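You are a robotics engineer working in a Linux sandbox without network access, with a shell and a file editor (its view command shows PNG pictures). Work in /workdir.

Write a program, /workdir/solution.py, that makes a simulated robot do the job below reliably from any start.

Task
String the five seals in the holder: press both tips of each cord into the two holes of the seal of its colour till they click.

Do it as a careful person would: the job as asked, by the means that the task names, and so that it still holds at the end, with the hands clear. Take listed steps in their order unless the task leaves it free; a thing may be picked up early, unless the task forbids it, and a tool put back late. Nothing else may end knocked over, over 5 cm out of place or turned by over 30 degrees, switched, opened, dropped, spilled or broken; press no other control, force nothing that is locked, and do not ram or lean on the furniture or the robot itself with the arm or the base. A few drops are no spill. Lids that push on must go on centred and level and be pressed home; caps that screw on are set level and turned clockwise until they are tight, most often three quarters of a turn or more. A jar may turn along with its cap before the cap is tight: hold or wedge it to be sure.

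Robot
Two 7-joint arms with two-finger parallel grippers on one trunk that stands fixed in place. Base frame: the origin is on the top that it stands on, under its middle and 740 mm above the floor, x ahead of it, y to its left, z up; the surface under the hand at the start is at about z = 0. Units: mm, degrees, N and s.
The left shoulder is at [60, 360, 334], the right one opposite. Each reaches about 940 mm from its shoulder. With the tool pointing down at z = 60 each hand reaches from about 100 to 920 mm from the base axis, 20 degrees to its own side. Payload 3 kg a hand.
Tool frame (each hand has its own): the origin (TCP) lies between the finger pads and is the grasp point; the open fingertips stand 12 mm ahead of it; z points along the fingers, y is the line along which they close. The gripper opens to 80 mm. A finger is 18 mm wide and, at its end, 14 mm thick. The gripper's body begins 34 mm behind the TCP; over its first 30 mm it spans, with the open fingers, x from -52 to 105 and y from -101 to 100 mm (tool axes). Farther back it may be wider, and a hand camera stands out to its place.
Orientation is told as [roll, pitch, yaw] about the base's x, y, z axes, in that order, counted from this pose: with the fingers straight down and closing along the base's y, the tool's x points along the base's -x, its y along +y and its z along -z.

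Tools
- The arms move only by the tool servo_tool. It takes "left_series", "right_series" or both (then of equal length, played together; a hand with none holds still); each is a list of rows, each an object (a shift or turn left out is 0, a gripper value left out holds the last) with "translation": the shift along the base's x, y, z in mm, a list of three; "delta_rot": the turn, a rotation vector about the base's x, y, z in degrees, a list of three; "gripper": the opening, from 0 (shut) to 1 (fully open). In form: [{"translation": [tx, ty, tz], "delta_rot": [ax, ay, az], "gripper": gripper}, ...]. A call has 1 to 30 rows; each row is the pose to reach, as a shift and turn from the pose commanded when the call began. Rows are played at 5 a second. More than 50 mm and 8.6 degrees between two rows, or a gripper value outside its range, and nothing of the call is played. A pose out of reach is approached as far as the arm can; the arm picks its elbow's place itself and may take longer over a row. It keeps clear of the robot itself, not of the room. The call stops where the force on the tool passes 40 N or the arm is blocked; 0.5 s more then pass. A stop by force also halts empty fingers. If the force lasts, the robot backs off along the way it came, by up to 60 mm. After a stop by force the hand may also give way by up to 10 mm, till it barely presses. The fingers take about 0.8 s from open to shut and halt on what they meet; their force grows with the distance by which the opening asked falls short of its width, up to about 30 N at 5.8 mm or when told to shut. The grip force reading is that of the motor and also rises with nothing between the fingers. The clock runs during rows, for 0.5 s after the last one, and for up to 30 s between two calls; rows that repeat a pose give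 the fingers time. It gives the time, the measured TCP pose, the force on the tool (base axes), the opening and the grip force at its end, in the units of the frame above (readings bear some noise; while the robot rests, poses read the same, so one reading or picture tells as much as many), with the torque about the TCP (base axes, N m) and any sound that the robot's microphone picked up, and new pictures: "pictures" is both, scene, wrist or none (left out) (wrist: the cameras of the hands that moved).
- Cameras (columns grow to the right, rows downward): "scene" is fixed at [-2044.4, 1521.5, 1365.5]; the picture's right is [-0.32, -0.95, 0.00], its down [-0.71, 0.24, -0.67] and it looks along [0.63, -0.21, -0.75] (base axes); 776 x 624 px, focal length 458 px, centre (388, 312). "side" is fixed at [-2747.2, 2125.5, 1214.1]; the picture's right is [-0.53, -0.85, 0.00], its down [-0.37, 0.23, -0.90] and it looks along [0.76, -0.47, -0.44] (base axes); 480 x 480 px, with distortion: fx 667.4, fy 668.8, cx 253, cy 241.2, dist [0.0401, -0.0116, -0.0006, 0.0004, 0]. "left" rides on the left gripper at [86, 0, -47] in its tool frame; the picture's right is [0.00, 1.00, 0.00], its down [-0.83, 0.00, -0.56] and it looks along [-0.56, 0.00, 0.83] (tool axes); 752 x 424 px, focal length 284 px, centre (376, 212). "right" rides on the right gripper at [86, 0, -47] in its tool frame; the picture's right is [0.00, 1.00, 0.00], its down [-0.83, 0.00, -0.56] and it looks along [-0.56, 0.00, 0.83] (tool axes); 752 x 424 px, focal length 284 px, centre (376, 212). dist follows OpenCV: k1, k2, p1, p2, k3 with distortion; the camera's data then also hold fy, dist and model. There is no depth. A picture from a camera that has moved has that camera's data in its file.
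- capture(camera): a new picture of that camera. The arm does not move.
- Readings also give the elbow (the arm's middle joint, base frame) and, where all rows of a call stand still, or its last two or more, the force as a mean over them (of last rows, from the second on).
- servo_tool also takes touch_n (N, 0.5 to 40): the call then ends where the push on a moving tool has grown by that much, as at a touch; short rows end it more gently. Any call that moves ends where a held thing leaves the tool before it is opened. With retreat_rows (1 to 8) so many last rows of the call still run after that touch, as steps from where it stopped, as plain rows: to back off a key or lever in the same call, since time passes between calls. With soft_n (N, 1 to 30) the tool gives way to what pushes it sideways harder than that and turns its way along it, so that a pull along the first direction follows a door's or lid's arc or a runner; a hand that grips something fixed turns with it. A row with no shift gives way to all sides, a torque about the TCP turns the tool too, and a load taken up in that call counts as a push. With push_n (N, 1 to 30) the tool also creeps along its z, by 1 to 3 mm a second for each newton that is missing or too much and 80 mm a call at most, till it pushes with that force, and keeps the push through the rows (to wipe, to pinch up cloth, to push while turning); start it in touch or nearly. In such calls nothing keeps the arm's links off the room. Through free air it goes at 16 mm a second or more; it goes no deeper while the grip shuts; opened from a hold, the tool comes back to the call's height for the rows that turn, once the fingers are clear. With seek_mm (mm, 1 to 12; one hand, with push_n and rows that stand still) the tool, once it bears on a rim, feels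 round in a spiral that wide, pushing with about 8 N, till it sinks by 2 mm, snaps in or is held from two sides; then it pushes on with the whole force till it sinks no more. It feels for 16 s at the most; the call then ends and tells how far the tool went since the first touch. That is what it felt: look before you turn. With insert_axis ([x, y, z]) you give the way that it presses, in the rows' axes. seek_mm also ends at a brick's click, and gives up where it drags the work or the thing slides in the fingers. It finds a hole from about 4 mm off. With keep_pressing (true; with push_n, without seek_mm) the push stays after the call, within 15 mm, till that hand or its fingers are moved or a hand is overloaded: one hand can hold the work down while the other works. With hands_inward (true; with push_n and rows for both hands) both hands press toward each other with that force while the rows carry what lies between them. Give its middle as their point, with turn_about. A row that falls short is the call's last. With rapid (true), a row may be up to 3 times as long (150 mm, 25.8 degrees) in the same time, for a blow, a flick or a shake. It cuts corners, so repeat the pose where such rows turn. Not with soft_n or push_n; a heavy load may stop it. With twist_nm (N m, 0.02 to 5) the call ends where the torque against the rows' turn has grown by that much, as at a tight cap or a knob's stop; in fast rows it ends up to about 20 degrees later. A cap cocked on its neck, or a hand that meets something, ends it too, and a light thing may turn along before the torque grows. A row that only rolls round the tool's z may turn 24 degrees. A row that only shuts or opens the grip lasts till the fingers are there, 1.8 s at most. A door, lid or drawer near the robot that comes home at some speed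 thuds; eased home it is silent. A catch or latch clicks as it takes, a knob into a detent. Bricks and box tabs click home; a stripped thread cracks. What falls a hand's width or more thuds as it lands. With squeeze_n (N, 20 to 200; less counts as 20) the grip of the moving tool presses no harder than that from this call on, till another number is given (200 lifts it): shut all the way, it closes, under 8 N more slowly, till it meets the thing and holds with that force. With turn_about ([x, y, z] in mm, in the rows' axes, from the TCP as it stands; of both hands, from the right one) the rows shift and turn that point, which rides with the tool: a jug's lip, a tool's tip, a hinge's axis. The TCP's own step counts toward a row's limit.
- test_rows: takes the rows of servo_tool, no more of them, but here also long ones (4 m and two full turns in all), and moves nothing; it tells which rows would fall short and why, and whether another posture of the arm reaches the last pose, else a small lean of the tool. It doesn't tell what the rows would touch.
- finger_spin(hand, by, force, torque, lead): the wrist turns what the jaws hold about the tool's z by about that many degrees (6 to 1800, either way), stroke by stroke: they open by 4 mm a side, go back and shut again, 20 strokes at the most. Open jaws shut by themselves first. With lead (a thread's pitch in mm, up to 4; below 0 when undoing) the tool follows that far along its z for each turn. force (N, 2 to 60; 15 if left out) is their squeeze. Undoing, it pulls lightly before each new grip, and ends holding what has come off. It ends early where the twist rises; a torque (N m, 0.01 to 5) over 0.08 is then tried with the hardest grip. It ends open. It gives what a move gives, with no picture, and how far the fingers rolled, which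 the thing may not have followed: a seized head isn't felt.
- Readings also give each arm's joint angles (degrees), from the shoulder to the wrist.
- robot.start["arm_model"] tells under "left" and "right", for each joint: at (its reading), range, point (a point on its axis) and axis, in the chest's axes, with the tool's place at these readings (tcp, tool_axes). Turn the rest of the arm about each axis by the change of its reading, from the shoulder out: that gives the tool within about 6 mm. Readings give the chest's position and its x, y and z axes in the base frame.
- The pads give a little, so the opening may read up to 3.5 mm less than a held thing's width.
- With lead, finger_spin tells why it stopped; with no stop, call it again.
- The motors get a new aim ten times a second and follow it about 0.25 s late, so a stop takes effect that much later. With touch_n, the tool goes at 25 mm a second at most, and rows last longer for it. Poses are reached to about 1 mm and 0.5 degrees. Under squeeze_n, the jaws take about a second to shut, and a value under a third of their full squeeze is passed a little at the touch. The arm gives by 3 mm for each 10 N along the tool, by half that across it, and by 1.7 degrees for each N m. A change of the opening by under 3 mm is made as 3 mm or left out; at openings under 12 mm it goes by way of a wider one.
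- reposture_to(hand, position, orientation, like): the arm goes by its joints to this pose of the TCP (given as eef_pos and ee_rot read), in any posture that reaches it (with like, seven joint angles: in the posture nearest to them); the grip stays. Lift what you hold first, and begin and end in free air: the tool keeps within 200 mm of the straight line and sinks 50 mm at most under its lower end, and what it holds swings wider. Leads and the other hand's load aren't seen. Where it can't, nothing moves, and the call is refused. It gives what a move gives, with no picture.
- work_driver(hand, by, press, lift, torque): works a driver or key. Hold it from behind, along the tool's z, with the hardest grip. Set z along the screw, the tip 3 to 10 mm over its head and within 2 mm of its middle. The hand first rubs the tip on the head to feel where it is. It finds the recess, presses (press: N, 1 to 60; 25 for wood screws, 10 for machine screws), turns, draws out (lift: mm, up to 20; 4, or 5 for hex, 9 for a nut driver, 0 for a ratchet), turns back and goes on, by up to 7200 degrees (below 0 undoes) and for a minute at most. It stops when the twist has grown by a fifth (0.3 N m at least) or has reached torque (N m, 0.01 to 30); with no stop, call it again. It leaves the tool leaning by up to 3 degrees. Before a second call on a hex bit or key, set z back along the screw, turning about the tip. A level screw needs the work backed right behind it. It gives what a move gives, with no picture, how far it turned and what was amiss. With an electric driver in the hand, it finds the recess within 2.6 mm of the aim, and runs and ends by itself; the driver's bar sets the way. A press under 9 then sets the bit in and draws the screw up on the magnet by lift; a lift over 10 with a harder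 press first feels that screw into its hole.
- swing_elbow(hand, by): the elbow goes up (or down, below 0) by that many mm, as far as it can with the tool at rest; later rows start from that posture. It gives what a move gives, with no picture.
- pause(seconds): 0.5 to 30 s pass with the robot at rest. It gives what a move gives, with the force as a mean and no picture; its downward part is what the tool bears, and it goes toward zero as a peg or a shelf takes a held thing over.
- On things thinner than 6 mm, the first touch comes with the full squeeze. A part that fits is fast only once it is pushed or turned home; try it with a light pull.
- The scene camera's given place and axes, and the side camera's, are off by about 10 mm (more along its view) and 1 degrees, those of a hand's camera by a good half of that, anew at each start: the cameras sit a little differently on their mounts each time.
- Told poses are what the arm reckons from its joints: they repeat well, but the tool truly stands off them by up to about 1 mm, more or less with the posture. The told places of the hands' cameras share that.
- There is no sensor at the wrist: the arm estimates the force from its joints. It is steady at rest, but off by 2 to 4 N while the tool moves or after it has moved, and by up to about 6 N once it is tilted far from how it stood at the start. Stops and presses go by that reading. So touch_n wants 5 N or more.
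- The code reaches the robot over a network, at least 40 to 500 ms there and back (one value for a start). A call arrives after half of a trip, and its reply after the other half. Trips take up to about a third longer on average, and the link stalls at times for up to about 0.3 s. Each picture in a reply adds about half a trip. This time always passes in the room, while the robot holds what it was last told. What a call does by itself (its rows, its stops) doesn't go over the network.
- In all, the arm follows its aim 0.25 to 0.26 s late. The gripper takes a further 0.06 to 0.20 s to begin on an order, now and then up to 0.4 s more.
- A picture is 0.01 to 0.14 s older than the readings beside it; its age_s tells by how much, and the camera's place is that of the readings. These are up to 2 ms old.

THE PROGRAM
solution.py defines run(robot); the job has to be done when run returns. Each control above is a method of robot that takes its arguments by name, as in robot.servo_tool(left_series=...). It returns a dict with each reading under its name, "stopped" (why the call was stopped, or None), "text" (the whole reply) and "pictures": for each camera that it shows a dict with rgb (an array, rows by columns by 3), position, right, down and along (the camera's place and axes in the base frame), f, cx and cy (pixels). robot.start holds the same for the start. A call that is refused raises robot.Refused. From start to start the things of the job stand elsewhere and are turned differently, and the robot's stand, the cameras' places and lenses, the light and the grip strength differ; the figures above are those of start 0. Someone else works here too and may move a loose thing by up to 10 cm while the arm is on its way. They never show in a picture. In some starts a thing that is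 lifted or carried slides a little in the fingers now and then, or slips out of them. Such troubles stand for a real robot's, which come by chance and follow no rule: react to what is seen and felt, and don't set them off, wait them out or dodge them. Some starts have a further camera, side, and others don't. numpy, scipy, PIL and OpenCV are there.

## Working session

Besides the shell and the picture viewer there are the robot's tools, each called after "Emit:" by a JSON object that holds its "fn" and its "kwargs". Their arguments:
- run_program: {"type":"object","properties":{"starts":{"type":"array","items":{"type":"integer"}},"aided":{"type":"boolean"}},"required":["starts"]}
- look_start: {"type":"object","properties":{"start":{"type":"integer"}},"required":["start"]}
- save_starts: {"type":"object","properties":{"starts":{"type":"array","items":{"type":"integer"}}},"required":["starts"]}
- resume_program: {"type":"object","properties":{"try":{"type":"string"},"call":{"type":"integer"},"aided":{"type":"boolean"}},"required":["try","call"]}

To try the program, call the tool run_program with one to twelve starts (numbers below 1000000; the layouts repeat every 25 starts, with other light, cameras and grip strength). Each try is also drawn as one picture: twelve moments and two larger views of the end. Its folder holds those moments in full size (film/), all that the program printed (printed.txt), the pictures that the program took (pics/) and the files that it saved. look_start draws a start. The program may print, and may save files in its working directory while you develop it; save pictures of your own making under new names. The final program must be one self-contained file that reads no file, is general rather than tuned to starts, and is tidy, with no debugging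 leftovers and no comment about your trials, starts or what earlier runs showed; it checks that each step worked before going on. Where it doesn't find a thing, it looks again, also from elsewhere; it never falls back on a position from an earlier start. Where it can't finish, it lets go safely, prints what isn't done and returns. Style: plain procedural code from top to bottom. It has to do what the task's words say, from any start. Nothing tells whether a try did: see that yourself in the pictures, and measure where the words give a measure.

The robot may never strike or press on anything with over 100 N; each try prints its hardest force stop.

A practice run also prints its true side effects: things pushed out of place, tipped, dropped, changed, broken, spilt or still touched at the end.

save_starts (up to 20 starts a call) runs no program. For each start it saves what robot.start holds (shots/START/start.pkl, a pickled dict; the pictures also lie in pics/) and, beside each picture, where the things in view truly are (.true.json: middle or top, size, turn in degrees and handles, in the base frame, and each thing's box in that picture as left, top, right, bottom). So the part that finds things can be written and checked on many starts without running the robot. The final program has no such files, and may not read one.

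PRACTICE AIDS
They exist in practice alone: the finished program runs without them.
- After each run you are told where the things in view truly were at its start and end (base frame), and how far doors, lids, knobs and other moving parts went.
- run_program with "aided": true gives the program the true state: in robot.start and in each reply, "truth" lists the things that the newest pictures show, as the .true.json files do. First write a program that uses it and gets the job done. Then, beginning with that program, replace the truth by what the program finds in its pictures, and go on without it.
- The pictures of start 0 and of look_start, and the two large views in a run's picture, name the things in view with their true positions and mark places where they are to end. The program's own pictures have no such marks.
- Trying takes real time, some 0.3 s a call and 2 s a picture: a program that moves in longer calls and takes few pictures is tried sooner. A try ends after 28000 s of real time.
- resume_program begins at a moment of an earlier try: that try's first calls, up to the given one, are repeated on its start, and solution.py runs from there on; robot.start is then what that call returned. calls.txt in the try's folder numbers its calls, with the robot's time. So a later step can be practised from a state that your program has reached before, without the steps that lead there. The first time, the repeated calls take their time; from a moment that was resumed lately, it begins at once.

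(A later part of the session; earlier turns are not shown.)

```bash
cd /workdir && sed -n 968,1380p solution.py
```

```text
def look_from(job, hand, target, azimuth, lean, distance):
    """A shot of a target from about the given side, or None where the arm cannot get there."""
    for less_lean, farther in ((0, 0), (8, 20), (16, 50)):
        place, axes = view_pose(target, azimuth, lean - less_lean, distance + farther)
        q = best_posture(hand, place, axes, surroundings(job, hand), job.now[hand + '_opening'], joints(job, hand))
        if q is not None:
            with suppress(Setback):
                travel(job, hand, q)
                return look(job, hand)
    return None


def shots_round(job, target):
    """Shots of a target from sides that differ well, first from where the holder does not hide it."""
    outward, sights = azimuth_of((target - job.holder) @ job.back * job.back), []
    for turn, lean in ROUND_VIEWS:
        if all(leaning(outward + turn, lean) @ CAMERA_GAZE @ sight < 0.92 for sight in sights):
            shot = look_from(job, job.hand, target, outward + turn, lean, 200)
            if shot:
                sights.append(shot.axes @ CAMERA_GAZE)
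                yield shot


def park(job, hand):
    if np.linalg.norm(pose(job, hand)[0] - tool_pose(hand, PARKED)[0]) > 20:
        travel(job, hand, PARKED)


def take_turn(job, hand):
    """The arms work one at a time, as the room between them is small."""
    park(job, OTHER[hand])
    job.hand = hand


def place_holder(job):
    """Sets the holder's line and solids from the seals found so far."""
    middles = np.array(sorted((holes.mean(0) for holes in job.holes.values()), key=lambda middle: middle[1]))
    job.along = unit((middles[-1] - middles[0]) * [1, 1, 0])
    job.back = np.cross(job.along, UP)
    job.holder = (middles[0] + middles[-1]) / 2 * [1, 1, 0]
    job.frame = np.stack([job.back, job.along, UP], 1)
    unknown = max(2 * SEAL_PITCH - np.linalg.norm(middles[-1] - middles[0]) / 2, 0)
    length = HOLDER_HALF[1] + unknown
    pockets = [middles[0] + k * SEAL_PITCH * job.along for k in range(-4, 5)]
    job.things['wall'] = end_wall_solids(job.holder[1] + unknown)
    job.things['holder'] = [box(job.holder + HOLDER_HALF[2] * UP, [HOLDER_HALF[0], length, HOLDER_HALF[2]], job.frame)]
    job.things['seals'] = [box(pocket - 12 * UP, [SEAL_HALF[0] + 1.5, SEAL_HALF[1] + 1.5, 12], job.frame)
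                           for pocket in pockets if abs((pocket - job.holder) @ job.along) < length]


def calibrate(job, hand):
    """Looks at the seals from several sides to learn how this hand's camera sits; both hands tell where they are."""
    take_turn(job, hand)
    set_fingers(job, hand, NARROW)
    shots, sightings, target = [], [], np.append(MAP_MIDDLE, 0)
    for azimuth, lean, distance, beyond in CALIBRATION_VIEWS:
        shot = look_from(job, hand, target + [beyond, 0, 0], -SIDE[hand] * azimuth, lean, distance)
        seen = seals_in(shot, target, (50 if shots else 140, 380)) if shot else {}
        if len(seen) >= 2:
            shots.append(shot)
            sightings.append(seen)
            target = np.median([holes.mean(0) for holes in sightings[0].values()], 0) * [1, 0.5, 0.5]
        if len(shots) >= 4:
            holes, error = fit_mount(shots, sightings)
            if np.percentile(error, 80) < 1.5:
                job.holes.update({colour: (job.holes.get(colour, pair) + pair) / 2 for colour, pair in holes.items()})
                place_holder(job)
                return shots
    raise Setback('the seals were not found')


def place_chart(job, shots):
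    chart = find_chart(shots, job.holder[0] + HOLDER_HALF[0])
    if chart:
        job.things['chart'] = chart_solids(chart[0] - 6 * heading(chart[1]), chart[1], CHART_WIDTH / 2 + 8)
        job.board = job.things['chart'][:1]


def screens(job):
    """Boxes round the bright or coloured things that could be mistaken for cords."""
    feet = [box(shoulder(hand) * [1, 1, 0] + [-40, 0, 15], [112, 92, 15]) for hand in HANDS]
    standing = [box(job.holes[colour][k] + 10 * UP, [5, 5, 11]) for colour in job.holes for k in job.filled[colour]]
    return job.things['seals'] + job.board + feet + standing


def tips_in(job, shot, colours, grid):
    ink = ink_maps(shot, grid, screens(job))
    found = {colour: tips_on(ink, grid, colour) for colour in colours}
    for tip in sum(found.values(), []):
        tip.shot, tip.eye = shot, camera_of(shot)[0]
    return found, ink


def onto_holder(job, tip):
    """Moves a tip up along its line of sight where the holder hides the bench."""
    raised = tip.centre + (tip.eye - tip.centre) * 2 * HOLDER_HALF[2] / (tip.eye[2] - tip.centre[2])
    if distance_to(job.things['holder'], raised) < BARREL_RADIUS + 2:
        tip.centre = raised
    return tip


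def is_lost(job, shot, colour):
    """Whether the place of a seal's top is in sight and shows nothing of its colour."""
    top = level_grid(job.holes[colour].mean(0), SEAL_HALF - SEAL_ROUNDING, SEAL_TOP, 1)
    bare = inks(sampled(shot, shot.rgb, top), 0.65)[colour] < 0.2
    return (bare * sampled(shot, in_sight(shot), top)).mean() > 0.85


def check_seals(job, shot):
    """Adds the seals that were hidden so far; notes those that are gone, and holes that show but should be filled."""
    for colour, holes in seals_in(shot, job.holder, (40, 380)).items():
        job.holes.setdefault(colour, holes)
    job.lost = {colour for colour in job.holes if is_lost(job, shot, colour)}
    spots = holes_in(shot, job.holder, (40, 380))
    job.gaping = {(colour, k) for colour, holes in job.holes.items() for k in job.filled[colour]
                  if any(np.linalg.norm(spot - holes[k]) < 4.5 for spot in spots)}


def keep_map(job, ink):
    """Keeps a new map of the cords, notes those that have moved, and how plainly each passes over each other one.

    A picture often leaves that in doubt, but a cord that has lain still cannot have come to lie on top."""
    job.stirred |= {colour for colour in COLOURS if job.ink and has_moved(job.ink[colour], ink[colour])}
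    job.ink, breaks = ink, {colour: breaks_in(ink[colour]) for colour in COLOURS}
    seen = {(upper, lower): (ink[upper] * breaks[lower]).sum() for upper, lower in permutations(COLOURS, 2)}
    job.over = {(upper, lower): plainness for (upper, lower), plainness in seen.items()
                if ((upper, lower) in job.over or upper in job.stirred) and plainness + seen[lower, upper] > 0.05}


def likeliest_first(job, tips):
    """What seems to be a tip on the holder comes last: from above, the arch of a half-strung cord looks like one."""
    return sorted(tips, key=lambda tip: 0.4 * (distance_to(job.things['holder'], tip.centre) < 3) - tip.score)


def survey(job, colours):
    """Maps the cords and their loose tips from above, and from more sides while a tip of some colours is missing."""
    job.tips = {colour: [] for colour in COLOURS}
    for number, (ahead, aside, azimuth, lean, distance) in enumerate(SURVEY_VIEWS):
        target = np.array([job.holder[0] + ahead, aside, 0])
        shot = look_from(job, job.hand, target, -SIDE[job.hand] * azimuth, lean, distance)
        if shot is None:
            continue
        if number == 0:
            check_seals(job, shot)
        found, ink = tips_in(job, shot, COLOURS, job.grid)
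        if number == 0 or job.ink is None:
            keep_map(job, ink)
        for colour, tips in job.tips.items():
            for tip in likeliest_first(job, found[colour]):
                is_new = all(np.linalg.norm(tip.centre - known.centre) > 7 + 12 * number for known in tips)
                if tip.score > 1.15 and is_new and len(tips) + len(job.filled[colour]) < 2:
                    tips.append(onto_holder(job, tip))
        if all(len(job.tips[colour]) + len(job.filled[colour]) == 2 for colour in colours):
            break


def can_rest_at(job, place):
    return -4 < place[2] < (70 if abs((place - job.holder) @ job.back) < 45 else 15)


def settled(tip, eye):
    """Levels a tip that is nearly level; one that is nearly on the bench moves there along the line of sight."""
    if -0.11 < tip.way[2] < 0.2:
        tip.way = unit(tip.way * [1, 1, 0])
    above_bench, sight = lowest_of(tip.centre, tip.way), tip.centre - eye
    if above_bench < 5:
        tip.centre = tip.centre - sight * above_bench / sight[2]
    return tip


def locate_tip(job, shots, tip):
    """Measures a tip in the first two of some shots that agree on it; None if there are no such."""
    grid, earlier = level_grid(tip.centre, (70, 70), tip.centre[2], 1), []
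    for shot in shots:
        seen, pairs = tips_in(job, shot, [tip.colour], grid)[0][tip.colour], []
        for a, b in product(earlier, seen):
            centre, miss = crossing(a.eye, b.eye, a.centre, b.centre)
            astray = np.linalg.norm(np.cross(centre - tip.centre, unit(tip.centre - tip.eye)))
            agree = miss < 5 and a.way @ b.way > 0.3 and a.score + b.score > 2
            sides_differ = unit(a.eye - centre) @ unit(b.eye - centre) < 0.99
            if agree and sides_differ and astray < 20 and can_rest_at(job, centre):
                pairs.append(SimpleNamespace(colour=tip.colour, centre=centre, way=unit(a.way + b.way),
                                             shots=[a.shot, b.shot], eye=(a.eye + b.eye) / 2))
        if pairs:
            pair = min(pairs, key=lambda pair: np.linalg.norm(pair.centre - tip.centre))
            found = fit_tip(pair.shots, pair)
            if can_rest_at(job, found.centre):
                return settled(found, pair.eye)
        earlier += seen
    return None


def handles_on_cord(job, colour):
    """Looks round for stretches to take a cord by: low ones, near a loose tip if one is seen, and facing it.

    The arch that rises from a strung tip is left alone, as a pull there would lift the seal out of the holder."""
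    tips = job.tips[colour]
    tip = tips[job.dice.integers(len(tips))] if tips else None
    densest = cv2.GaussianBlur(job.ink[colour], (0, 0), 20).argmax()
    target = tip.centre if tip else job.grid.reshape(-1, 3)[densest]
    shots = list(islice(shots_round(job, np.append(target[:2], 15)), 5))
    if len(shots) < 3:
        raise Setback(f'there is no room to look at the {colour} cord')
    tip = tip and (locate_tip(job, shots, tip) or tip)
    body = [rod(tip.centre + TIP_TAIL * tip.way, tip.centre + TIP_SHOULDER * tip.way, 14)] if tip else []
    arch = [box(job.holes[colour][k] + 35 * UP, [0, 0, 0], skin=50) for k in job.filled[colour]]
    stretches = stretches_in(shots, colour, target, screens(job) + body + arch)
    for stretch in stretches:
        toward = tip.centre + TIP_TAIL * tip.way - stretch.centre if tip else -15 * (job.back + UP)
        stretch.way *= np.copysign(1, stretch.way @ toward)
        stretch.cost = np.linalg.norm(toward) / 10 + stretch.centre[2] / 20
    return [stretch for stretch in stretches if stretch.cost < 8 and (stretch.centre[2] < 55 or stretch.cost < 6)]


def check_held(job, *choices):
    """Finds the pin of the held tip in one of some sets of shots, and follows it where it has slid in the fingers.

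    The cord may hang before the pin, so a part of it will do as long as it is where it should be."""
    held = job.held
    (along, aside), brass = max((slide_in(shots, held) for shots in choices), key=lambda found: found[1])
    held.centre = held.centre + along * held.way + [0, aside, 0]
    if brass < (0.3 if np.hypot(along, aside) < 1.5 else 0.6):
        raise Setback(f'the {held.colour} tip sits badly in the fingers')


def seal_shift(job, shot, colour):
    """How far aside a seal, which has play in its pocket, stands in a level shot, by the edges of its two ends."""
    step, middle = 0.2, job.holes[colour].mean(0)
    across, level = across_view(shot, middle), job.frame[:, :2]
    end = level @ (np.sign(across @ level) * (SEAL_HALF - SEAL_ROUNDING)) + SEAL_ROUNDING * across
    shifts = np.arange(-3.4, 3.5, step)
    score = -0.07 * shifts ** 2 - (np.abs(shifts) > 2.5)
    for side in (1, -1):
        points = middle + side * end - np.outer(np.arange(3, 20), UP) + shifts[:, None, None] * across
        view = cv2.GaussianBlur(np.log(sampled(shot, shot.rgb, points) + 0.15), (0, 0), 1.5)
        score += np.sqrt(np.linalg.norm(np.gradient(view, step, axis=0), axis=-1)).mean(1)
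    return shifts[score.argmax()] * across


def low_views(job, colour):
    """The ways to look at a seal from a little above its top, the best first."""
    middle, plans = job.holes[colour].mean(0), []
    for distance, lean, hand in product((145, 125), (-62, -48), HANDS):
        for behind, swing in product((1, -1), (-42, -22, 0, 22, 42)):
            azimuth = azimuth_of(behind * job.back) + swing
            axes = leaning(azimuth, lean)
            place = middle + distance * direction(azimuth, 10) - axes @ CAMERA_PLACE
            plan = reach(job, hand, place, axes, NARROW, PICK_LIFT, 8)
            if plan:
                plan.merit += distance / 3 - lean / 3 + 12 * (hand == job.hand) + job.dice.uniform(0, 6)
                plans.append(plan)
    return sorted(plans, key=lambda plan: -plan.merit)


def low_shots(job, plan):
    """Shots from a plan's place and from beside it, so that a cord does not hide the same thing in both."""
    take_turn(job, plan.hand)
    set_fingers(job, plan.hand, 0)
    travel(job, plan.hand, plan.hover)
    glide_freely(job, plan.hand, plan.place, plan.axes)
    shots = [look(job, plan.hand)]
    beside = (plan.place + aside * plan.axes[:, 1] for aside in (25, -25))
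    for place in islice((place for place in beside if can_glide(job, plan.hand, place, plan.axes)), 1):
        glide(job, plan.hand, place)
        shots.append(look(job, plan.hand))
    glide(job, plan.hand, plan.place + plan.lift)
    return shots


def side_fits(job, colour):
    """For each filled hole of a seal, how well a tip that is home fits, and one that is not.

    In doubt the seal is looked at from more sides."""
    shots, sides, fits = [], [], {}
    for plan in low_views(job, colour):
        if len(sides) < 3 and all(plan.axes[:, 1] @ side < 0.97 for side in sides):
            sides.append(plan.axes[:, 1])
            with suppress(Setback):
                shots += low_shots(job, plan)
                fits = {k: np.mean([standing_fits(shot, job.holes[colour][k]) for shot in shots], 0)
                        for k in job.filled[colour]}
                if all(max(home, out) > TIP_FIT and abs(out - home - PROUD_LEAD) > 0.08 for home, out in fits.values()):
                    break
    return fits


# ---------------------------------------------------------------- planning a step

def open_colours(job):
    return [colour for colour in COLOURS if colour in job.holes and colour not in job.lost
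            and len(job.filled[colour]) < 2 and job.setbacks[colour] < MOST_SETBACKS]


def finger_points(place, axes, opening):
    outline = [(0, 12), (7, 12), (14, 12), (0, 4), (7, 4), (15, 4), (0, -5), (8, -5), (16, -5), (10, -14), (26, -16)]
    points = [(x, side * (opening / 2 + y), z) for x in (-9, -4.5, 0, 4.5, 9) for side in (1, -1) for y, z in outline]
    return place + np.array(points) @ axes.T


def fingers_fit(job, place, axes, opening):
    return distance_to(job_solids(job) + mast_solids(), finger_points(place, axes, opening)).min() > 1.5


def ink_under(job, middle, azimuth, along, across, weights):
    """The area of cord in a rectangle of the bench, with a weight for each colour."""
    points = middle + along[:, None, None] * heading(azimuth) + across[None, :, None] * heading(azimuth + 90)
    cells = np.float32(points - job.grid[0, 0])
    return sum(weight * cv2.remap(job.ink[colour], cells[..., 1], cells[..., 0], cv2.INTER_LINEAR).sum()
               for colour, weight in weights.items())


def grip_pose(tip, grip):
    """The tool pose that puts the fingers' lowest edge under a grip's point on a tip or a bare cord."""
    axes = leaning(azimuth_of(tip.way) + grip.flip + grip.skew, grip.lean)
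    edge = tip.centre + grip.at * tip.way - (BARREL_RADIUS + 1.5) * UP
    if edge[2] < (0.4 if grip is PRESS_GRIP else 10):
        edge[2] = 0.4
    elif grip.bare:
        edge[2] = max(edge[2] - 3, (edge[2] > 23) * (2 * HOLDER_HALF[2] + 1.6))
    elif edge[2] > 20:
        edge[2] = max(edge[2], lowest_of(tip.centre, tip.way) + 2)
    return edge - axes @ [-9 * np.sign(grip.lean), 0, 12], axes


def in_hand(tip, place, axes):
    """A tip's place and direction in the tool's axes, once the fingers have shut on it."""
    return SimpleNamespace(colour=tip.colour, centre=(tip.centre - place) @ axes * [1, 0, 1],
                           way=unit(tip.way @ axes * [1, 0, 1]))


def grip_clutter(job, tip, grip):
    """How much the cords and tips that lie near a tip are in the way of a grip.

    A bare cord that lies flat is best taken with upright fingers: leaning ones catch it only with their corners."""
    place, axes = grip_pose(tip, grip)
    others = [rod(other.centre - 10 * other.way, other.centre + 11 * other.way, BARREL_RADIUS)
              for tips in job.tips.values() for other in tips
              if other.colour != tip.colour or np.linalg.norm(other.centre - tip.centre) > 7]
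    on_tips = 12 * (distance_to(others, finger_points(place, axes, grip.opening)).min() < 1)
    if grip.bare:
        swept = box(place - 8 * axes[:, 2], [13, grip.opening / 2 + 10, 22], axes)
        by_corners = grip.lean != 0 and distance_to(bench_solids() + job.things['holder'], tip.centre) < 3
        return tip.cost + on_tips + 5 * by_corners + (distance_to([swept], tip.crowd) < 0).sum() / 6
    beside = np.arange(7 + abs(grip.skew) / 5, grip.opening / 2 + 15)
    along = np.arange(-5.0, 6) if grip.lean > 30 else np.arange(-9.0, 10)
    middle, azimuth = tip.centre + grip.at * tip.way, azimuth_of(tip.way) + grip.skew
    pinched = {**dict.fromkeys(COLOURS, 0.6), **dict.fromkeys(fast_colours(job, tip.colour), 5), tip.colour: 0}
    cords = (ink_under(job, middle, azimuth, along, np.append(beside, -beside), dict.fromkeys(COLOURS, 1))
             + ink_under(job, middle, azimuth, along[along < 5], np.arange(1 - beside[0], beside[0]), pinched))
    return cords / len(along) + on_tips


def under_loops(job, colours, place):
    return any(np.linalg.norm((place - job.holes[colour].mean(0))[:2]) < LOOP_REACH for colour in colours)


def ways_off(job, colour, place):
    """The ways between a grip and where the hand hovers, the better one first.

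    Fingers that came down on the loop of another seal would trap it, so there they come in low from the front."""
    out = next(out for out in range(0, 300, 10)
               if not under_loops(job, fast_colours(job, colour), place - out * job.back))
    before_holder = (job.holder - place) @ job.back > HOLDER_HALF[0]
    return [PICK_LIFT - out * job.back, PICK_LIFT] if out and before_holder else [PICK_LIFT]


def plan_grip(job, hand, tip, grip, least_gap=4.0):
    place, axes = grip_pose(tip, grip)
    if not fingers_fit(job, place, axes, grip.opening):
        return None
    for rank, lift in enumerate(ways_off(job, tip.colour, place)):
        plan = reach(job, hand, place, axes, grip.opening, lift, least_gap)
        if plan:
            plan.tip, plan.grip, plan.merit = tip, grip, plan.merit - 40 * rank
            return plan
    return None


def press_options(job, hand, held, hole):
    """The ways to press a held tip into a hole, from behind the holder or from before it.

    The camera is on the side of the hole that is filled last, so that the fingers stay clear of the first tip."""
    holes = job.holes[held.colour]
    camera_side = 1 if bool(job.filled[held.colour]) == (hole == 1) else -1
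    beside = holes.mean(0) + camera_side * SEAL_PITCH * job.along
    crowded = any(job.filled[colour] and np.linalg.norm(pair.mean(0) - beside) < 30
                  for colour, pair in job.holes.items())
    lean = -np.degrees(np.arctan2(held.way[0], held.way[2]))
    for behind in (1, -1):
        for swing in (40, 48, 56, 33, 63):
            axes = leaning(azimuth_of(behind * job.back) + behind * camera_side * swing, lean)
            place = holes[hole] - axes @ (held.centre + TIP_END * held.way) - PIN_DEPTH * UP
            plan = reach(job, hand, place, axes, NARROW, PRESS_LIFT)
            if plan:
                plan.merit += 2 * behind - abs(swing - 44) / 4 - crowded * swing / 5 - abs(plan.hover[4] - 50) / 30
                plan.hole = hole
                yield plan


def leaves_room(job, held, hole):
    """Whether the other hole of a seal can still be reached once this one is filled."""
    job.filled[held.colour].append(hole)
    reachable = any(next(press_options(job, hand, held, 1 - hole), None) for hand in HANDS)
    job.filled[held.colour].pop()
    return reachable


def plan_press(job, hand, held):
    filled = job.filled[held.colour]
    holes = [1 - filled[0]] if filled else [hole for hole in (0, 1) if leaves_room(job, held, hole)]
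    return max((plan for hole in holes for plan in press_options(job, hand, held, hole)),
               key=lambda plan: plan.merit, default=None)
```

```bash
cd /workdir && sed -n 1380,1720p solution.py
```

```text
               key=lambda plan: plan.merit, default=None)


def pressing_hands(job, colour):
    """The hands that can press the next tip of a colour home, the better one first."""
    tip = SimpleNamespace(colour=colour, centre=BARREL_RADIUS * UP, way=heading(0))
    held = in_hand(tip, *grip_pose(tip, PRESS_GRIP))
    plans = [plan for plan in (plan_press(job, hand, held) for hand in HANDS) if plan]
    return [plan.hand for plan in sorted(plans, key=lambda plan: -plan.merit - 8 * (plan.hand == job.hand))]


def misses_at(job, tip, grip):
    """How often a tip could not be taken where it lies; tries with a like grip count double."""
    return sum(1 + (tried.flip == grip.flip and abs(tried.lean - grip.lean) + abs(tried.skew - grip.skew) < 30)
               for place, tried in job.missed if np.linalg.norm(tip.centre - place) < 9)


def plan_stringing(job, tip, hands, most_clutter):
    """A grip from which a tip can go straight into its seal, or None."""
    if abs(tip.way[2]) > 0.4 or grip_clutter(job, tip, PRESS_GRIP) + misses_at(job, tip, PRESS_GRIP) > most_clutter:
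        return None
    return next((plan for plan in (plan_grip(job, hand, tip, PRESS_GRIP) for hand in hands) if plan), None)


def span_to_seal(job, tip):
    return np.linalg.norm((tip.centre + TIP_TAIL * tip.way - job.holes[tip.colour].mean(0))[:2])


def resting_spots(job, colour, hands, mate):
    """Free places before a seal where a tip of its colour can lie to be taken for pressing, the best first."""
    weights = {other: 0.4 if other == colour else 1 for other in COLOURS}
    seal = job.holes[colour].mean(0) * [1, 1, 0]
    spots = []
    for ahead, aside, turn in np.mgrid[-165:-124:13, -110:111:10, -50:51:25].reshape(3, -1).T:
        azimuth = azimuth_of(-job.back) + turn
        spot = SimpleNamespace(colour=colour, centre=seal + job.frame @ [ahead, aside, BARREL_RADIUS],
                               way=heading(azimuth))
        apart = np.linalg.norm(spot.centre - mate.centre) if mate else 60
        if span_to_seal(job, spot) < SLACK_SPAN - 10 and 40 < apart < 130:
            cords = ink_under(job, spot.centre, azimuth, np.arange(-20.0, 17), np.arange(-25.0, 26), weights)
            tried = sum(np.linalg.norm(spot.centre - earlier) < 25 for earlier in job.laid[colour])
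            cramped = max(200 - min(np.linalg.norm((spot.centre - shoulder(hand))[:2]) for hand in HANDS), 0)
            spot.cost = (cords / 12 + abs(ahead + 145) / 25 + abs(aside) / 80 + abs(turn) / 40 + max(apart - 60, 0) / 30
                         + 2 * tried + cramped / 15
                         + under_loops(job, fast_colours(job, colour), spot.centre - 42 * spot.way))
            spots.append(spot)
    for spot in sorted(spots, key=lambda spot: spot.cost):
        turned_spots = [SimpleNamespace(colour=colour, centre=spot.centre, way=rot([0, 0, a]) @ spot.way)
                        for a in (-10, 10)]
        if any(all(plan_grip(job, hand, tip, PRESS_GRIP, 6) for tip in turned_spots) for hand in hands):
            yield spot


def plan_laying(job, hand, held, grip, spots):
    """How best to lay a held tip on one of some spots, askew if need be, or None.

    The tip comes in pin first, so that the cord trails behind it."""
    best = None
    for askew, spot in [*product([0], spots), *product((45, -45, 90, -90, 140, -140), spots[::7])]:
        cost = spot.cost - spots[0].cost + 20 * bool(askew) + abs(askew) / 20
        if best and cost >= best.cost:
            break
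        axes = leaning(azimuth_of(spot.way) + grip.flip + askew, grip.lean)
        place = spot.centre - axes @ held.centre
        lowest = min(finger_points(place, axes, NARROW)[:, 2].min() - 0.6, lowest_of(spot.centre, axes @ held.way))
        place[2] += spot.centre[2] - BARREL_RADIUS - lowest
        plan = (reach(job, hand, place, axes, NARROW, PICK_LIFT - 35 * spot.way)
                or reach(job, hand, place, axes, NARROW, PICK_LIFT))
        if plan:
            plan.spot, plan.cost = spot, cost + max(20 - plan.merit, 0) / 3
            if not best or plan.cost < best.cost:
                best = plan
    return best


def plan_moving(job, tips, grips, spots, hands):
    """The best of some grips to carry one of some tips to one of some spots, or None."""
    options = [(grip_clutter(job, tip, grip) + abs(grip.skew) / 8 + abs(grip.lean) / 30 + 3 * (hand != job.hand)
                + 4 * misses_at(job, tip, grip) + job.dice.uniform(0, 1 + 2 * job.setbacks[tip.colour]),
                hand, tip, grip)
               for tip in tips for grip in grips for hand in hands]
    best = None
    for cost, hand, tip, grip in sorted(options, key=lambda option: option[0]):
        if best and cost > best.cost:
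            break
        plan = plan_grip(job, hand, tip, grip)
        if plan:
            laying = plan_laying(job, hand, in_hand(tip, plan.place, plan.axes), grip, spots)
            if laying:
                swing = np.abs(laying.hover - plan.hover).max()
                plan.cost = cost + laying.cost + max(35 - plan.merit, 0) / 5 + swing / 100
                if not best or plan.cost < best.cost:
                    best = plan
    return best


def lies_over_holder(job, colour):
    """Whether a cord reaches over the holder, other than to its own seal."""
    behind = any((tip.centre - job.holder) @ job.back > -HOLDER_HALF[0] for tip in job.tips[colour])
    over = ink_under(job, job.holder, azimuth_of(job.back), np.arange(-18.0, 40), np.arange(-195.0, 195), {colour: 1})
    return behind or (not job.filled[colour] and over > 80)


def crossings(job, colour):
    """For each other loose cord, how plainly it is seen to pass over a cord, and under it."""
    return {other: (job.over.get((other, colour), 0), job.over.get((colour, other), 0))
            for other in open_colours(job) if other != colour}


def nearer_seal(job, spot):
    """A spot for a stretch of a cord whose one end is fast: less of the cord lies between there and the seal."""
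    toward = unit((job.holes[spot.colour].mean(0) - spot.centre) * [1, 1, 0])
    return SimpleNamespace(colour=spot.colour, centre=spot.centre + 40 * toward + 30 * UP, way=-toward, cost=spot.cost)


def plan_step(job, colour):
    """What to do next with a cord: press a tip home, lay one where that can be done, or else draw the cord there."""
    hands = pressing_hands(job, colour)
    tips = sorted(job.tips[colour], key=lambda tip: -span_to_seal(job, tip))
    moves = len(job.laid[colour])
    missing = 2 - len(tips) - len(job.filled[colour])
    direct = [plan for plan in (plan_stringing(job, tip, hands, 1 + 0.7 * max(moves - 2, 0)) for tip in tips) if plan]
    ready = [plan.tip for plan in direct if span_to_seal(job, plan.tip) < SLACK_SPAN]
    for plan in direct:
        if any(tip is not plan.tip for tip in ready) or job.filled[colour] or moves + job.pulls[colour] >= 5:
            return SimpleNamespace(colour=colour, pick=plan, spots=None, trouble=0, cost=15 * missing)
    ways = [(0, mate, [tip for tip in tips if tip is not mate]) for mate in ready[:len(tips) - 1]]
    ways += [(6 * len(ways), None, tips), (16 + 4 * job.pulls[colour], None, None)]
    draped, best = lies_over_holder(job, colour), None
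    tangled = any(over + (-under if moves else under) > PLAIN_CROSSING
                  for over, under in crossings(job, colour).values())
    for penalty, mate, handles in ways:
        if best and best.trouble < penalty + 2:
            break
        spots = list(islice(resting_spots(job, colour, hands, mate), 14))
        plan = plan_moving(job, handles or [], CARRY_GRIPS, spots, HANDS)
        trouble = penalty + (plan.cost if plan else 0)
        if (plan or (spots and handles is None)) and (not best or trouble < best.trouble):
            far = not plan or np.linalg.norm(spots[0].centre - plan.tip.centre) > 120
            whole = not mate and (far or ready or missing or tangled)
            aloft = bool(whole or draped) * (OFF_TANGLE if draped or tangled else OFF_BENCH)
            best = SimpleNamespace(colour=colour, pick=plan, spots=spots, aloft=aloft, draped=draped, trouble=trouble,
                                   cost=trouble + spots[0].cost + spots[-1].cost + 15 * missing - 50 * draped)
    return best


# ---------------------------------------------------------------- handling a tip

def near_views(job, plan):
    """A posture and a tool place near a plan's hover from which its tip is in plain sight, from two sides.

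    The fingers keep out of the loops of the strung seals, which they could hook on the way."""
    hand, tip, hover = plan.hand, plan.tip, plan.place + plan.lift
    turn, length, rise = np.mgrid[0:360:45, 0:76:25, 0:91:30].reshape(3, -1)
    shifts = length[:, None] * heading(azimuth_of(plan.axes[:, 1]) + turn) + rise[:, None] * UP
    q = shifted(hand, np.tile(plan.hover, (len(shifts), 1)), shifts)
    gap = np.minimum(clearances(hand, q, surroundings(job, hand), plan.opening).min(1), 2 * joint_room(q).min(1))
    shot = SimpleNamespace(**dict(vars(job.last_shot[hand]), place=hover, axes=plan.axes, opening=plan.opening))
    marks, eyes = tip.centre + np.outer([-14, -5, 5, 16], tip.way), camera_of(shot)[0] + shifts
    from_edges = cv2.distanceTransform(np.pad(in_sight(shot)[1:-1, 1:-1], 1), cv2.DIST_L2, 3)
    sight_lines = marks + (eyes[:, None] - marks) * np.linspace(0.05, 0.8, 25)[:, None, None, None]
    margin = np.minimum(sampled(shot, from_edges, marks - shifts[:, None]).min(1),
                        3 * distance_to(job_solids(job) + mast_solids(), sight_lines).min((0, 2)))
    from_loops = distance_to(loop_solids(job, tip.colour), hover + shifts)
    merit = (1.5 * np.minimum(gap, 14) + 1.5 * np.clip(margin, 0, 16) + 0.6 * np.minimum(from_loops, 22)
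             - 1000 * ((gap < 5) | (margin < 2)))
    sights, away = unit(eyes - tip.centre), np.linalg.norm(shifts, axis=1)
    spread = np.degrees(np.arccos(np.clip(sights @ sights.T, -1, 1)))
    merits = (merit - away / 16)[:, None] + merit - away / 8 + 1.5 * np.minimum(spread, 20) - 1000 * (spread < 12)
    if merits.max() < -500:
        raise Setback('there is no room to look at the tip')
    first, second = np.unravel_index(merits.argmax(), merits.shape)
    return q[first], hover + shifts[second]


def lift_force(job):
    return job.now[job.hand + '_wrist_force'][2]


def bear_down(job, force, floor, step=1.5):
    """Lowers the tool step by step toward a place, till it is there or meets a force, or till a click is heard.

    The arm also gives sideways under a load; each step makes up for that, as a tip that leans would jam."""
    for _ in range(25):
        rest = floor - pose(job, job.hand)[0]
        if job.clicked or lift_force(job) > force or rest[2] > -0.25:
            break
        reply = play(job, job.hand, [{'translation': np.clip(rest, [-0.9, -0.9, -step], 0.9).tolist()}])
        if reply['stopped']:
            break


def set_down(job, plan):
    """Lowers the open fingers round a tip; tells how much higher than reckoned they found the bench under it.

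    A tip for pressing is gripped as low as can be.  Each hand feels for the bench once and then keeps just
    off it, as fingers that shut on the bench scrape and jolt."""
    hand, for_pressing = plan.hand, plan.grip is PRESS_GRIP
    on_bench = for_pressing and finger_points(plan.place, plan.axes, 0)[:, 2].min() < 0.5
    if plan.lift[:2].any():
        glide_freely(job, hand, plan.place + plan.lift * [1, 1, 0] + 14 * UP, plan.axes)
    glide_freely(job, hand, plan.place + 14 * UP, plan.axes)
    glide(job, hand, plan.place + (2.5 if for_pressing else 0.8) * UP, plan.axes, stride=2, touch_n=8)
    if for_pressing or plan.grip.bare:
        job.clicked = False
        floor = job.bench[hand] + 0.5 if on_bench and hand in job.bench else -2.0
        bear_down(job, lift_force(job) + 3, plan.place + floor * UP, 1.0)
    high = pose(job, hand)[0][2] - plan.place[2]
    under_tip = plan.tip.centre[2] - finger_points(*pose(job, hand), 0)[:, 2].min()
    if high > 2.0 and (for_pressing or under_tip < 0.5):
        raise Setback('something lies under the fingers')
    if on_bench and -1.2 < high < 0.3:
        job.bench.setdefault(hand, high)
    return job.bench.get(hand, 0.0) if on_bench else 0.0


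def shut_on(job, plan):
    """Sets the fingers down on both sides of a tip and shuts them; job.held then tells how it sits in them."""
    hand, tip = plan.hand, plan.tip
    bench = set_down(job, plan)
    set_fingers(job, hand, 0)
    if not plan.grip.bare and not BARREL_RADIUS < job.now[hand + '_opening'] < 2 * BARREL_RADIUS + 3:
        raise Setback(f'the fingers missed the {tip.colour} tip')
    place, axes = pose(job, hand)
    job.held = in_hand(tip, place - bench * UP, axes)
    job.held.grip = plan.grip


def check_grip(job):
    if job.now[job.hand + '_opening'] < BARREL_RADIUS and not job.held.grip.bare:
        raise Setback(f'the {job.held.colour} tip slipped out of the fingers')


def near_shots(job, plan):
    """Shots of a plan's tip: two with the hand held as for the grip, and then more from other sides."""
    with suppress(Setback):
        first, second = near_views(job, plan)
        travel(job, plan.hand, first)
        yield look(job, plan.hand)
        glide_freely(job, plan.hand, second, plan.axes)
        yield look(job, plan.hand)
    yield from islice(shots_round(job, plan.tip.centre), 4)


def get_ready(job, plan):
    take_turn(job, plan.hand)
    if abs(job.now[plan.hand + '_opening'] - plan.opening) > 3:
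        set_fingers(job, plan.hand, plan.opening)


def measured_grip(job, step):
    """Measures a step's tip from near by, and plans the grip anew."""
    plan = step.pick
    get_ready(job, plan)
    tip = locate_tip(job, near_shots(job, plan), plan.tip)
    if not tip:
        raise Setback(f'the {step.colour} tip is not where it was seen')
    skew = plan.grip.skew + (azimuth_of(plan.tip.way) - azimuth_of(tip.way) + 180) % 360 - 180
    unturned = SimpleNamespace(**dict(vars(plan.grip), skew=np.clip(skew, -52, 52)))
    plan.tip.centre, plan.tip.way = tip.centre, tip.way
    exact = plan_grip(job, plan.hand, tip, plan.grip, 2)
    if step.spots:
        exact = (exact or plan_moving(job, [tip], CARRY_GRIPS, step.spots, [plan.hand])
                 or plan_grip(job, plan.hand, tip, unturned, 2))
    if not exact:
        raise Setback(f'the {step.colour} tip cannot be taken as it lies')
    return exact


def cord_grip(job, step):
    """Finds a grip on a step's bare cord, for when its tips cannot be taken.

    The fingers cannot feel so thin a thing: if the cord still lies there afterwards, the grip has missed."""
    job.pulls[step.colour] += 1
    if job.filled[step.colour]:
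        step.spots = [nearer_seal(job, spot) for spot in step.spots]
    plan = plan_moving(job, handles_on_cord(job, step.colour), CORD_GRIPS, step.spots, HANDS)
    if not plan:
        raise Setback(f'the {step.colour} cord cannot be taken as it lies')
    job.missed.append((plan.tip.centre, plan.grip))
    return plan


def pick_up(job, plan):
    """Grips a tip or a cord and lifts it."""
    hand = plan.hand
    get_ready(job, plan)
    turn = np.linalg.norm(rotvec(plan.axes @ pose(job, hand)[1].T))
    swing = np.abs(plan.hover - joints(job, hand)).max()
    if turn < 15 and swing < 45 and can_glide(job, hand, plan.place + plan.lift, plan.axes):
        glide_freely(job, hand, plan.place + plan.lift, plan.axes)
    else:
        travel(job, hand, plan.hover)
    shut_on(job, plan)
    glide_freely(job, hand, plan.place + plan.lift)
    check_grip(job)


def corners_by_seal(job):
    """A way on which the wrist turns before the seal, where the cord is slack and hangs clear of the bench."""
    ahead = 65 if job.filled[job.held.colour] else 90
    return np.tile(job.holes[job.held.colour].mean(0) - ahead * job.back + 85 * UP, (2, 1))


def corners_aloft(job, start, end, height):
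    """A way on which the whole cord is lifted off what it lies on, and comes down slantwise where there is room."""
    others = {colour: 1 for colour in COLOURS if colour != job.held.colour}

    def crowding(place):
        cords = ink_under(job, place, 0, np.arange(-40.0, 41), np.arange(-40.0, 41), others)
        return cords + 0.5 * np.linalg.norm(place - start) + 10 * max(abs(place[1]) - 190, 0)

    middle = end + ((job.holder - end) @ job.back - 135) * job.back
    landing = min((middle + side * 125 * job.along for side in (1, -1)), key=crowding)
    return np.array([start, landing]) * [1, 1, 0] + height * UP


def carry(job, goal, corners):
    travel(job, job.hand, goal, corners)
    check_grip(job)


def lay_down(job, spots, aloft=0, draped=False):
    """Lays the held tip on the first of some spots that it can reach, without pulling at the cord's other end."""
    hand, held = job.hand, job.held
    plan = plan_laying(job, hand, held, held.grip, spots)
    if not plan:
        raise Setback(f'there is no place to lay the {held.colour} tip')
    job.laid[held.colour].append(plan.spot.centre)
    start, end = pose(job, hand)[0], plan.place + plan.lift
    corners = (start + np.outer(ROUTE_SHARES[1:3], end - start)) * [1, 1, 0] + CARRY_HEIGHT * UP
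    if job.filled[held.colour]:
        if draped or np.abs(plan.hover - joints(job, hand)).max() > 60:
            corners = corners_by_seal(job)
        if draped:
            corners[0] = (start + 2 * job.holes[held.colour].mean(0)) / 3
            corners[:, 2] = OVER_SEALS - HANGING_END * held.grip.bare
    elif aloft:
        corners = corners_aloft(job, start, end, aloft)
        job.over = {(upper, lower): seen for (upper, lower), seen in job.over.items() if lower != held.colour}
    carry(job, plan.hover, corners)
```

```bash
cd /workdir && sed -n 1720,2014p solution.py
```

```text
    carry(job, plan.hover, corners)
    if not held.grip.bare:
        glide_freely(job, hand, plan.place + 0.25 * plan.lift, plan.axes)
    glide(job, hand, plan.place, stride=2, touch_n=7)
    set_fingers(job, hand, max(NARROW, job.now[hand + '_opening'] + 8))
    job.held = None
    glide(job, hand, pose(job, hand)[0] + 14 * UP)
    set_fingers(job, hand, WIDE)
    glide_freely(job, hand, plan.place + PICK_LIFT if can_glide(job, hand, plan.place + PICK_LIFT, plan.axes) else end)


def sinks_in(job, mouth):
    """Lowers the held tip from a little over a tool place, and presses it in till it clicks or the grip gives.

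    A pin in its hole goes on sinking as the force grows; one that stands beside the hole does not."""
    unloaded = min(lift_force(job), 4)
    glide(job, job.hand, mouth + 1.5 * UP)
    depths = []
    for force in (5.5, 13):
        bear_down(job, unloaded + force, mouth - 4 * UP)
        depths.append(mouth[2] - pose(job, job.hand)[0][2])
    if depths[1] > min(depths[0] + 0.8, 2.2):
        bear_down(job, unloaded + 28, np.append(pose(job, job.hand)[0][:2], mouth[2] - PIN_DEPTH - 1.5))
    return job.clicked or mouth[2] - pose(job, job.hand)[0][2] > min(depths[0] + 2.5, 3.3)


def enter_hole(job, plan):
    """Feels for a hole with the held tip's pin, nearer and farther than it seems to lie, and presses the tip in."""
    hand, held = job.hand, job.held
    pin, forward = plan.axes @ (held.centre + TIP_END * held.way), np.cross(plan.axes[:, 1], UP)
    mouth = job.holes[held.colour][plan.hole] - pin
    job.clicked = False
    for ahead in PROBES:
        glide_freely(job, hand, mouth + ahead * forward + 4 * UP, plan.axes, stride=6)
        aside = seal_shift(job, look(job, hand), held.colour)
        if sinks_in(job, mouth + ahead * forward + aside):
            play(job, hand, [{'translation': [0, 0, rise]} for rise in (-1, -1, 2)])
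            job.holes[held.colour] = job.holes[held.colour] + ahead * forward / 2 + aside
            return
        play(job, hand, [{'translation': [0, 0, 6 + 0.25 * lift_force(job)]}])
    glide(job, hand, plan.place + plan.lift)
    raise Setback(f'the {held.colour} tip did not find its hole')


def press_tail(job, hole):
    """Drives home a tip that stands half way in its hole: the fingers, upright and shut round the cord, bear on it."""
    hand = job.hand
    facing = pose(job, hand)[1]
    for lean, swing in product((0, -10, -20, -30, -45), (0, 12, -12)):
        axes = leaning(azimuth_of(facing[:, 0]) + swing, lean)
        home = hole + (TIP_SHOULDER - TIP_TAIL) * UP - axes @ [min(-lean / 6, 7.5), 0, 12]
        if fingers_fit(job, home, axes, NARROW) and can_glide(job, hand, home + 5 * UP, axes):
            glide(job, hand, home + 10 * UP, axes)
            glide(job, hand, home + 8.5 * UP, axes)
            if np.linalg.norm(pose(job, hand)[0] - home - 8.5 * UP) < 1.8:
                break
    else:
        return
    set_fingers(job, hand, 2 * CORD_RADIUS + 1.4)
    unloaded = min(lift_force(job), 4)
    bear_down(job, unloaded + 5, home - 4 * UP)
    play(job, hand, [{'translation': [0, 0, 2]}])
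    set_fingers(job, hand, 0)
    bear_down(job, unloaded + 30, home - 4 * UP)
    play(job, hand, [{'translation': [0, 0, np.clip(0.2 * lift_force(job), 0.5, 5)]}])
    set_fingers(job, hand, NARROW)


def draw_back(job):
    """Draws the fingers out from under the cord of a standing tip before they rise: a tug would unseat the tip."""
    hand = job.hand
    axes = pose(job, hand)[1]
    away = heading(azimuth_of(axes[:, 0]))
    for choices in ([(32, 12), (25, 20), (12, 22)], [(25, 30), (14, 30), (0, 30)], [(7, 50), (0, 35), (0, 15)]):
        places = [pose(job, hand)[0] + back * away + rise * UP for back, rise in choices]
        glide(job, hand, next((place for place in places if can_glide(job, hand, place, axes)), places[-1]), stride=8)


def finish_press(job, colour, k):
    for _ in range(2):
        if not job.clicked:
            press_tail(job, job.holes[colour][k])
    if not job.clicked:
        job.unheard.add((colour, k))
    draw_back(job)


def press_home(job):
    """Presses the held tip into its seal till it clicks, and lets go of it."""
    hand, held = job.hand, job.held
    check_held(job, [look(job, hand)])
    plan = plan_press(job, hand, held)
    if not plan:
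        raise Setback(f'the {held.colour} seal is out of reach')
    carry(job, plan.hover, corners_by_seal(job))
    shots = [look(job, hand)]
    for rise in (34, 48):
        glide_freely(job, hand, plan.place + rise * UP, plan.axes)
        shots.append(look(job, hand))
        if slide_in(shots, held)[1] > 0.8:
            break
    check_held(job, *combinations(shots, 2))
    enter_hole(job, plan)
    set_fingers(job, hand, NARROW)
    job.held = None
    job.filled[held.colour].append(plan.hole)
    job.seen_home.discard(held.colour)
    finish_press(job, held.colour, plan.hole)


def press_again(job, colour, k):
    """Comes down on a tip that stands out of its hole, and drives it home."""
    hole = job.holes[colour][k]
    plans = [reach(job, hand, hole + 42 * UP, leaning(azimuth_of(side * job.along) + swing, 0), NARROW, PRESS_LIFT)
             for swing, side, hand in product((0, 25, -25), (1, -1), HANDS)]
    plan = max(filter(None, plans), default=None,
               key=lambda plan: plan.merit + 8 * (plan.hand == job.hand) - 15 * abs(plan.axes[:, 0] @ job.back))
    if not plan:
        raise Setback(f'the {colour} seal is out of reach')
    get_ready(job, plan)
    travel(job, plan.hand, plan.hover)
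    glide(job, plan.hand, plan.place, plan.axes, stride=5, touch_n=12)
    job.clicked = False
    finish_press(job, colour, k)


def recover(job):
    """Lays down what the hand still holds, opens it and takes it off the bench."""
    hand = job.hand
    if job.held and job.now[hand + '_opening'] > 2 * CORD_RADIUS:
        try:
            lay_down(job, list(islice(resting_spots(job, job.held.colour, HANDS, None), 20)))
        except Setback:
            glide(job, hand, pose(job, hand)[0] - 15 * UP, stride=3, touch_n=6)
    job.held = None
    set_fingers(job, hand, max(NARROW, job.now[hand + '_opening'] + 4))
    place = pose(job, hand)[0]
    if place[2] < 50:
        glide(job, hand, np.append(place[:2], 58))
    set_fingers(job, hand, NARROW)


# ---------------------------------------------------------------- the job

def new_job(robot):
    """What is known at the start: till they are seen, the holder and the chart may stand anywhere along the bench."""
    things = {'holder': [box([280, 0, 0], [60, 300, SEAL_TOP + 4])], 'seals': [], 'wall': end_wall_solids(90),
              'chart': chart_solids(np.array([310.0, 0, 0]), 0, 420) + [box([540, 0, 0], [100, 420, 182])]}
    return SimpleNamespace(robot=robot, now=dict(robot.start), hand=None, held=None, things=things, board=[],
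                           mount={hand: np.zeros(6) for hand in HANDS}, holes={}, tips={}, ink=None, over={},
                           missed=[], last_shot={}, bench={}, barred={hand: [] for hand in HANDS},
                           grid=level_grid(MAP_MIDDLE, MAP_HALF, BARREL_RADIUS, 1), dice=np.random.default_rng(0),
                           filled={colour: [] for colour in COLOURS}, laid={colour: [] for colour in COLOURS},
                           setbacks=dict.fromkeys(COLOURS, 0), pulls=dict.fromkeys(COLOURS, 0),
                           clicked=False, popped=False, stirred=set(COLOURS), lost=set(), gaping=set(),
                           unheard=set(), seen_home=set())


def hindrance(job, colour):
    """What speaks for leaving a cord till later: a loose cord lies on it, or its loop would hang over other tips."""
    covered = any(over - under > PLAIN_CROSSING for over, under in crossings(job, colour).values())
    beneath = sum(under_loops(job, [colour], tip.centre)
                  for other in open_colours(job) if other != colour for tip in job.tips[other])
    return 30 * covered + 8 * min(beneath, 2) * (not job.filled[colour])


def choose_step(job, colours, current):
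    """Stays with the cord in hand as long as that goes well; else takes the one that is easiest and safest to do."""
    steps = [plan_step(job, current)] if current in colours else []
    if not steps or not steps[0] or max(steps[0].trouble, hindrance(job, current)) > 12:
        steps += [plan_step(job, colour) for colour in colours if colour != current]
    steps = [step for step in steps if step]
    return min(steps, default=None,
               key=lambda step: step.cost + hindrance(job, step.colour) + 3 * job.setbacks[step.colour])


def freeing_step(job, colour):
    """A step that lifts away a loose cord which a half-strung one has dragged or passes under, if that is easy.

    Else the second tip would close the loop round that cord, which could then draw the seal out of the holder."""
    hooked = [other for other, (over, _) in crossings(job, colour).items()
              if not job.filled[other] and (other in job.stirred or over > PLAIN_CROSSING)]
    for other in hooked if len(job.filled[colour]) == 1 else []:
        step = plan_step(job, other)
        if step and step.spots and step.trouble < 15:
            step.aloft = OFF_TANGLE
            return step
    return None


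def do_step(job, step):
    """Carries a step out, or leaves things safe for another try; tells whether it worked."""
    attempts = [(step.pick.tip.centre, step.pick.grip)] if step.pick else []
    job.stirred = {step.colour}
    try:
        pick_up(job, measured_grip(job, step) if step.pick else cord_grip(job, step))
        if step.spots:
            lay_down(job, step.spots, step.aloft, step.draped)
        else:
            press_home(job)
        return True
    except Setback as setback:
        print(f'Trying again: {setback}.')
        job.setbacks[step.colour] += 1
        job.missed += attempts
        recover(job)
        return False


def doubtful_colours(job):
    """The seals to look at from the side: where a hole shows or no click was heard, and in the end all of them."""
    return [colour for colour in COLOURS
            if job.filled[colour] and colour not in job.lost and job.setbacks[colour] < 2 * MOST_SETBACKS
            and (colour in dict(job.gaping | job.unheard) or not (open_colours(job) or colour in job.seen_home))]


def check_seating(job, colour):
    """Looks whether the tips in a seal are home, presses again those that are not, and notes those that are gone."""
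    fits = side_fits(job, colour)
    doubts = {k: ((colour, k) in job.gaping) * (1 + job.popped) + ((colour, k) in job.unheard) for k in fits}
    gone = [k for k, fit in fits.items() if max(fit) < (0.7 + 0.3 * min(doubts[k], 2)) * TIP_FIT]
    proud = [k for k, (home, out) in fits.items() if out > home + PROUD_LEAD and k not in gone]
    job.unheard -= {(colour, k) for k in fits}
    job.seen_home.discard(colour)
    if fits and not gone and not proud:
        job.seen_home.add(colour)
    if colour not in job.seen_home or colour in dict(job.gaping):
        job.setbacks[colour] += 2
    for k in gone:
        print(f'Trying again: a {colour} tip is not in its hole.')
        job.filled[colour].remove(k)
    for k in proud:
        print(f'Trying again: a {colour} tip is not home.')
        try:
            press_again(job, colour, k)
        except Setback as setback:
            print(f'Trying again: {setback}.')


def string_seals(job):
    current, step, at_a_loss = None, None, 0
    for _ in range(MOST_STEPS):
        survey(job, [current] if current in open_colours(job) else open_colours(job))
        doubtful = doubtful_colours(job)
        for colour in doubtful:
            check_seating(job, colour)
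        if doubtful:
            continue
        if not open_colours(job):
            return
        step = step and freeing_step(job, step.colour)
        if step:
            do_step(job, step)
            continue
        step = choose_step(job, open_colours(job), current)
        if step:
            current, at_a_loss = step.colour, 0
            if not do_step(job, step) and job.setbacks[current] % 3 == 0:
                current = None
        elif at_a_loss < 2:
            current, at_a_loss = None, at_a_loss + 1
            take_turn(job, OTHER[job.hand])
        else:
            raise Setback('no loose tip can be taken')


def clear_hands(job):
    for hand in HANDS:
        try:
            set_fingers(job, hand, WIDE)
            park(job, hand)
        except Setback as setback:
            print(f'The {hand} arm stays where it is: {setback}.')


def report(job):
    undone = [f'{2 - len(job.filled[colour])} {colour} tip(s) not in the seal'
              for colour in COLOURS if len(job.filled[colour]) < 2]
    undone += [f'{colour} tips not seen to be home'
               for colour in COLOURS if len(job.filled[colour]) == 2 and colour not in job.seen_home]
    undone += [f'the {colour} seal is out of the holder' for colour in COLOURS if colour in job.lost]
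    print('Not done: ' + '; '.join(undone) + '.' if undone else 'All five seals are strung.')


def run(robot):
    job = new_job(robot)
    try:
        for hand in reversed(HANDS):
            shots = calibrate(job, hand)
        place_chart(job, shots[::2])
        string_seals(job)
    except Setback as setback:
        print(f'Giving up: {setback}.')
    clear_hands(job)
    report(job)
```

```bash
cd /workdir && cp solution.py /tmp/final_d.py && md5sum solution.py && cat dev/last.py
```

```text
b4405e803953c919093e22ed0aadaaa4  solution.py
import sys, glob, re, os, cv2, numpy as np
# last.py run... : the closing side views of each seal, one row a run
num = lambda f: int(re.findall(r'\d+', os.path.basename(f))[0])
rows = []
for run in sys.argv[1:]:
    pics = sorted(glob.glob('/workdir/runs/%s/pics/*.png' % run), key=num)
    ims = []
    for f in pics[-11:-1:2]:
        im = cv2.imread(f)[60:300, 276:476]
        im = cv2.resize(im, None, fx=1.5, fy=1.5, interpolation=cv2.INTER_CUBIC)
        cv2.putText(im, '%s c%d' % (run[-3:], num(f)), (4, 16), 0, 0.5, (0, 255, 255), 1)
        ims.append(im)
    rows.append(np.hstack(ims))
cv2.imwrite('/tmp/v.png', np.vstack(rows))
```

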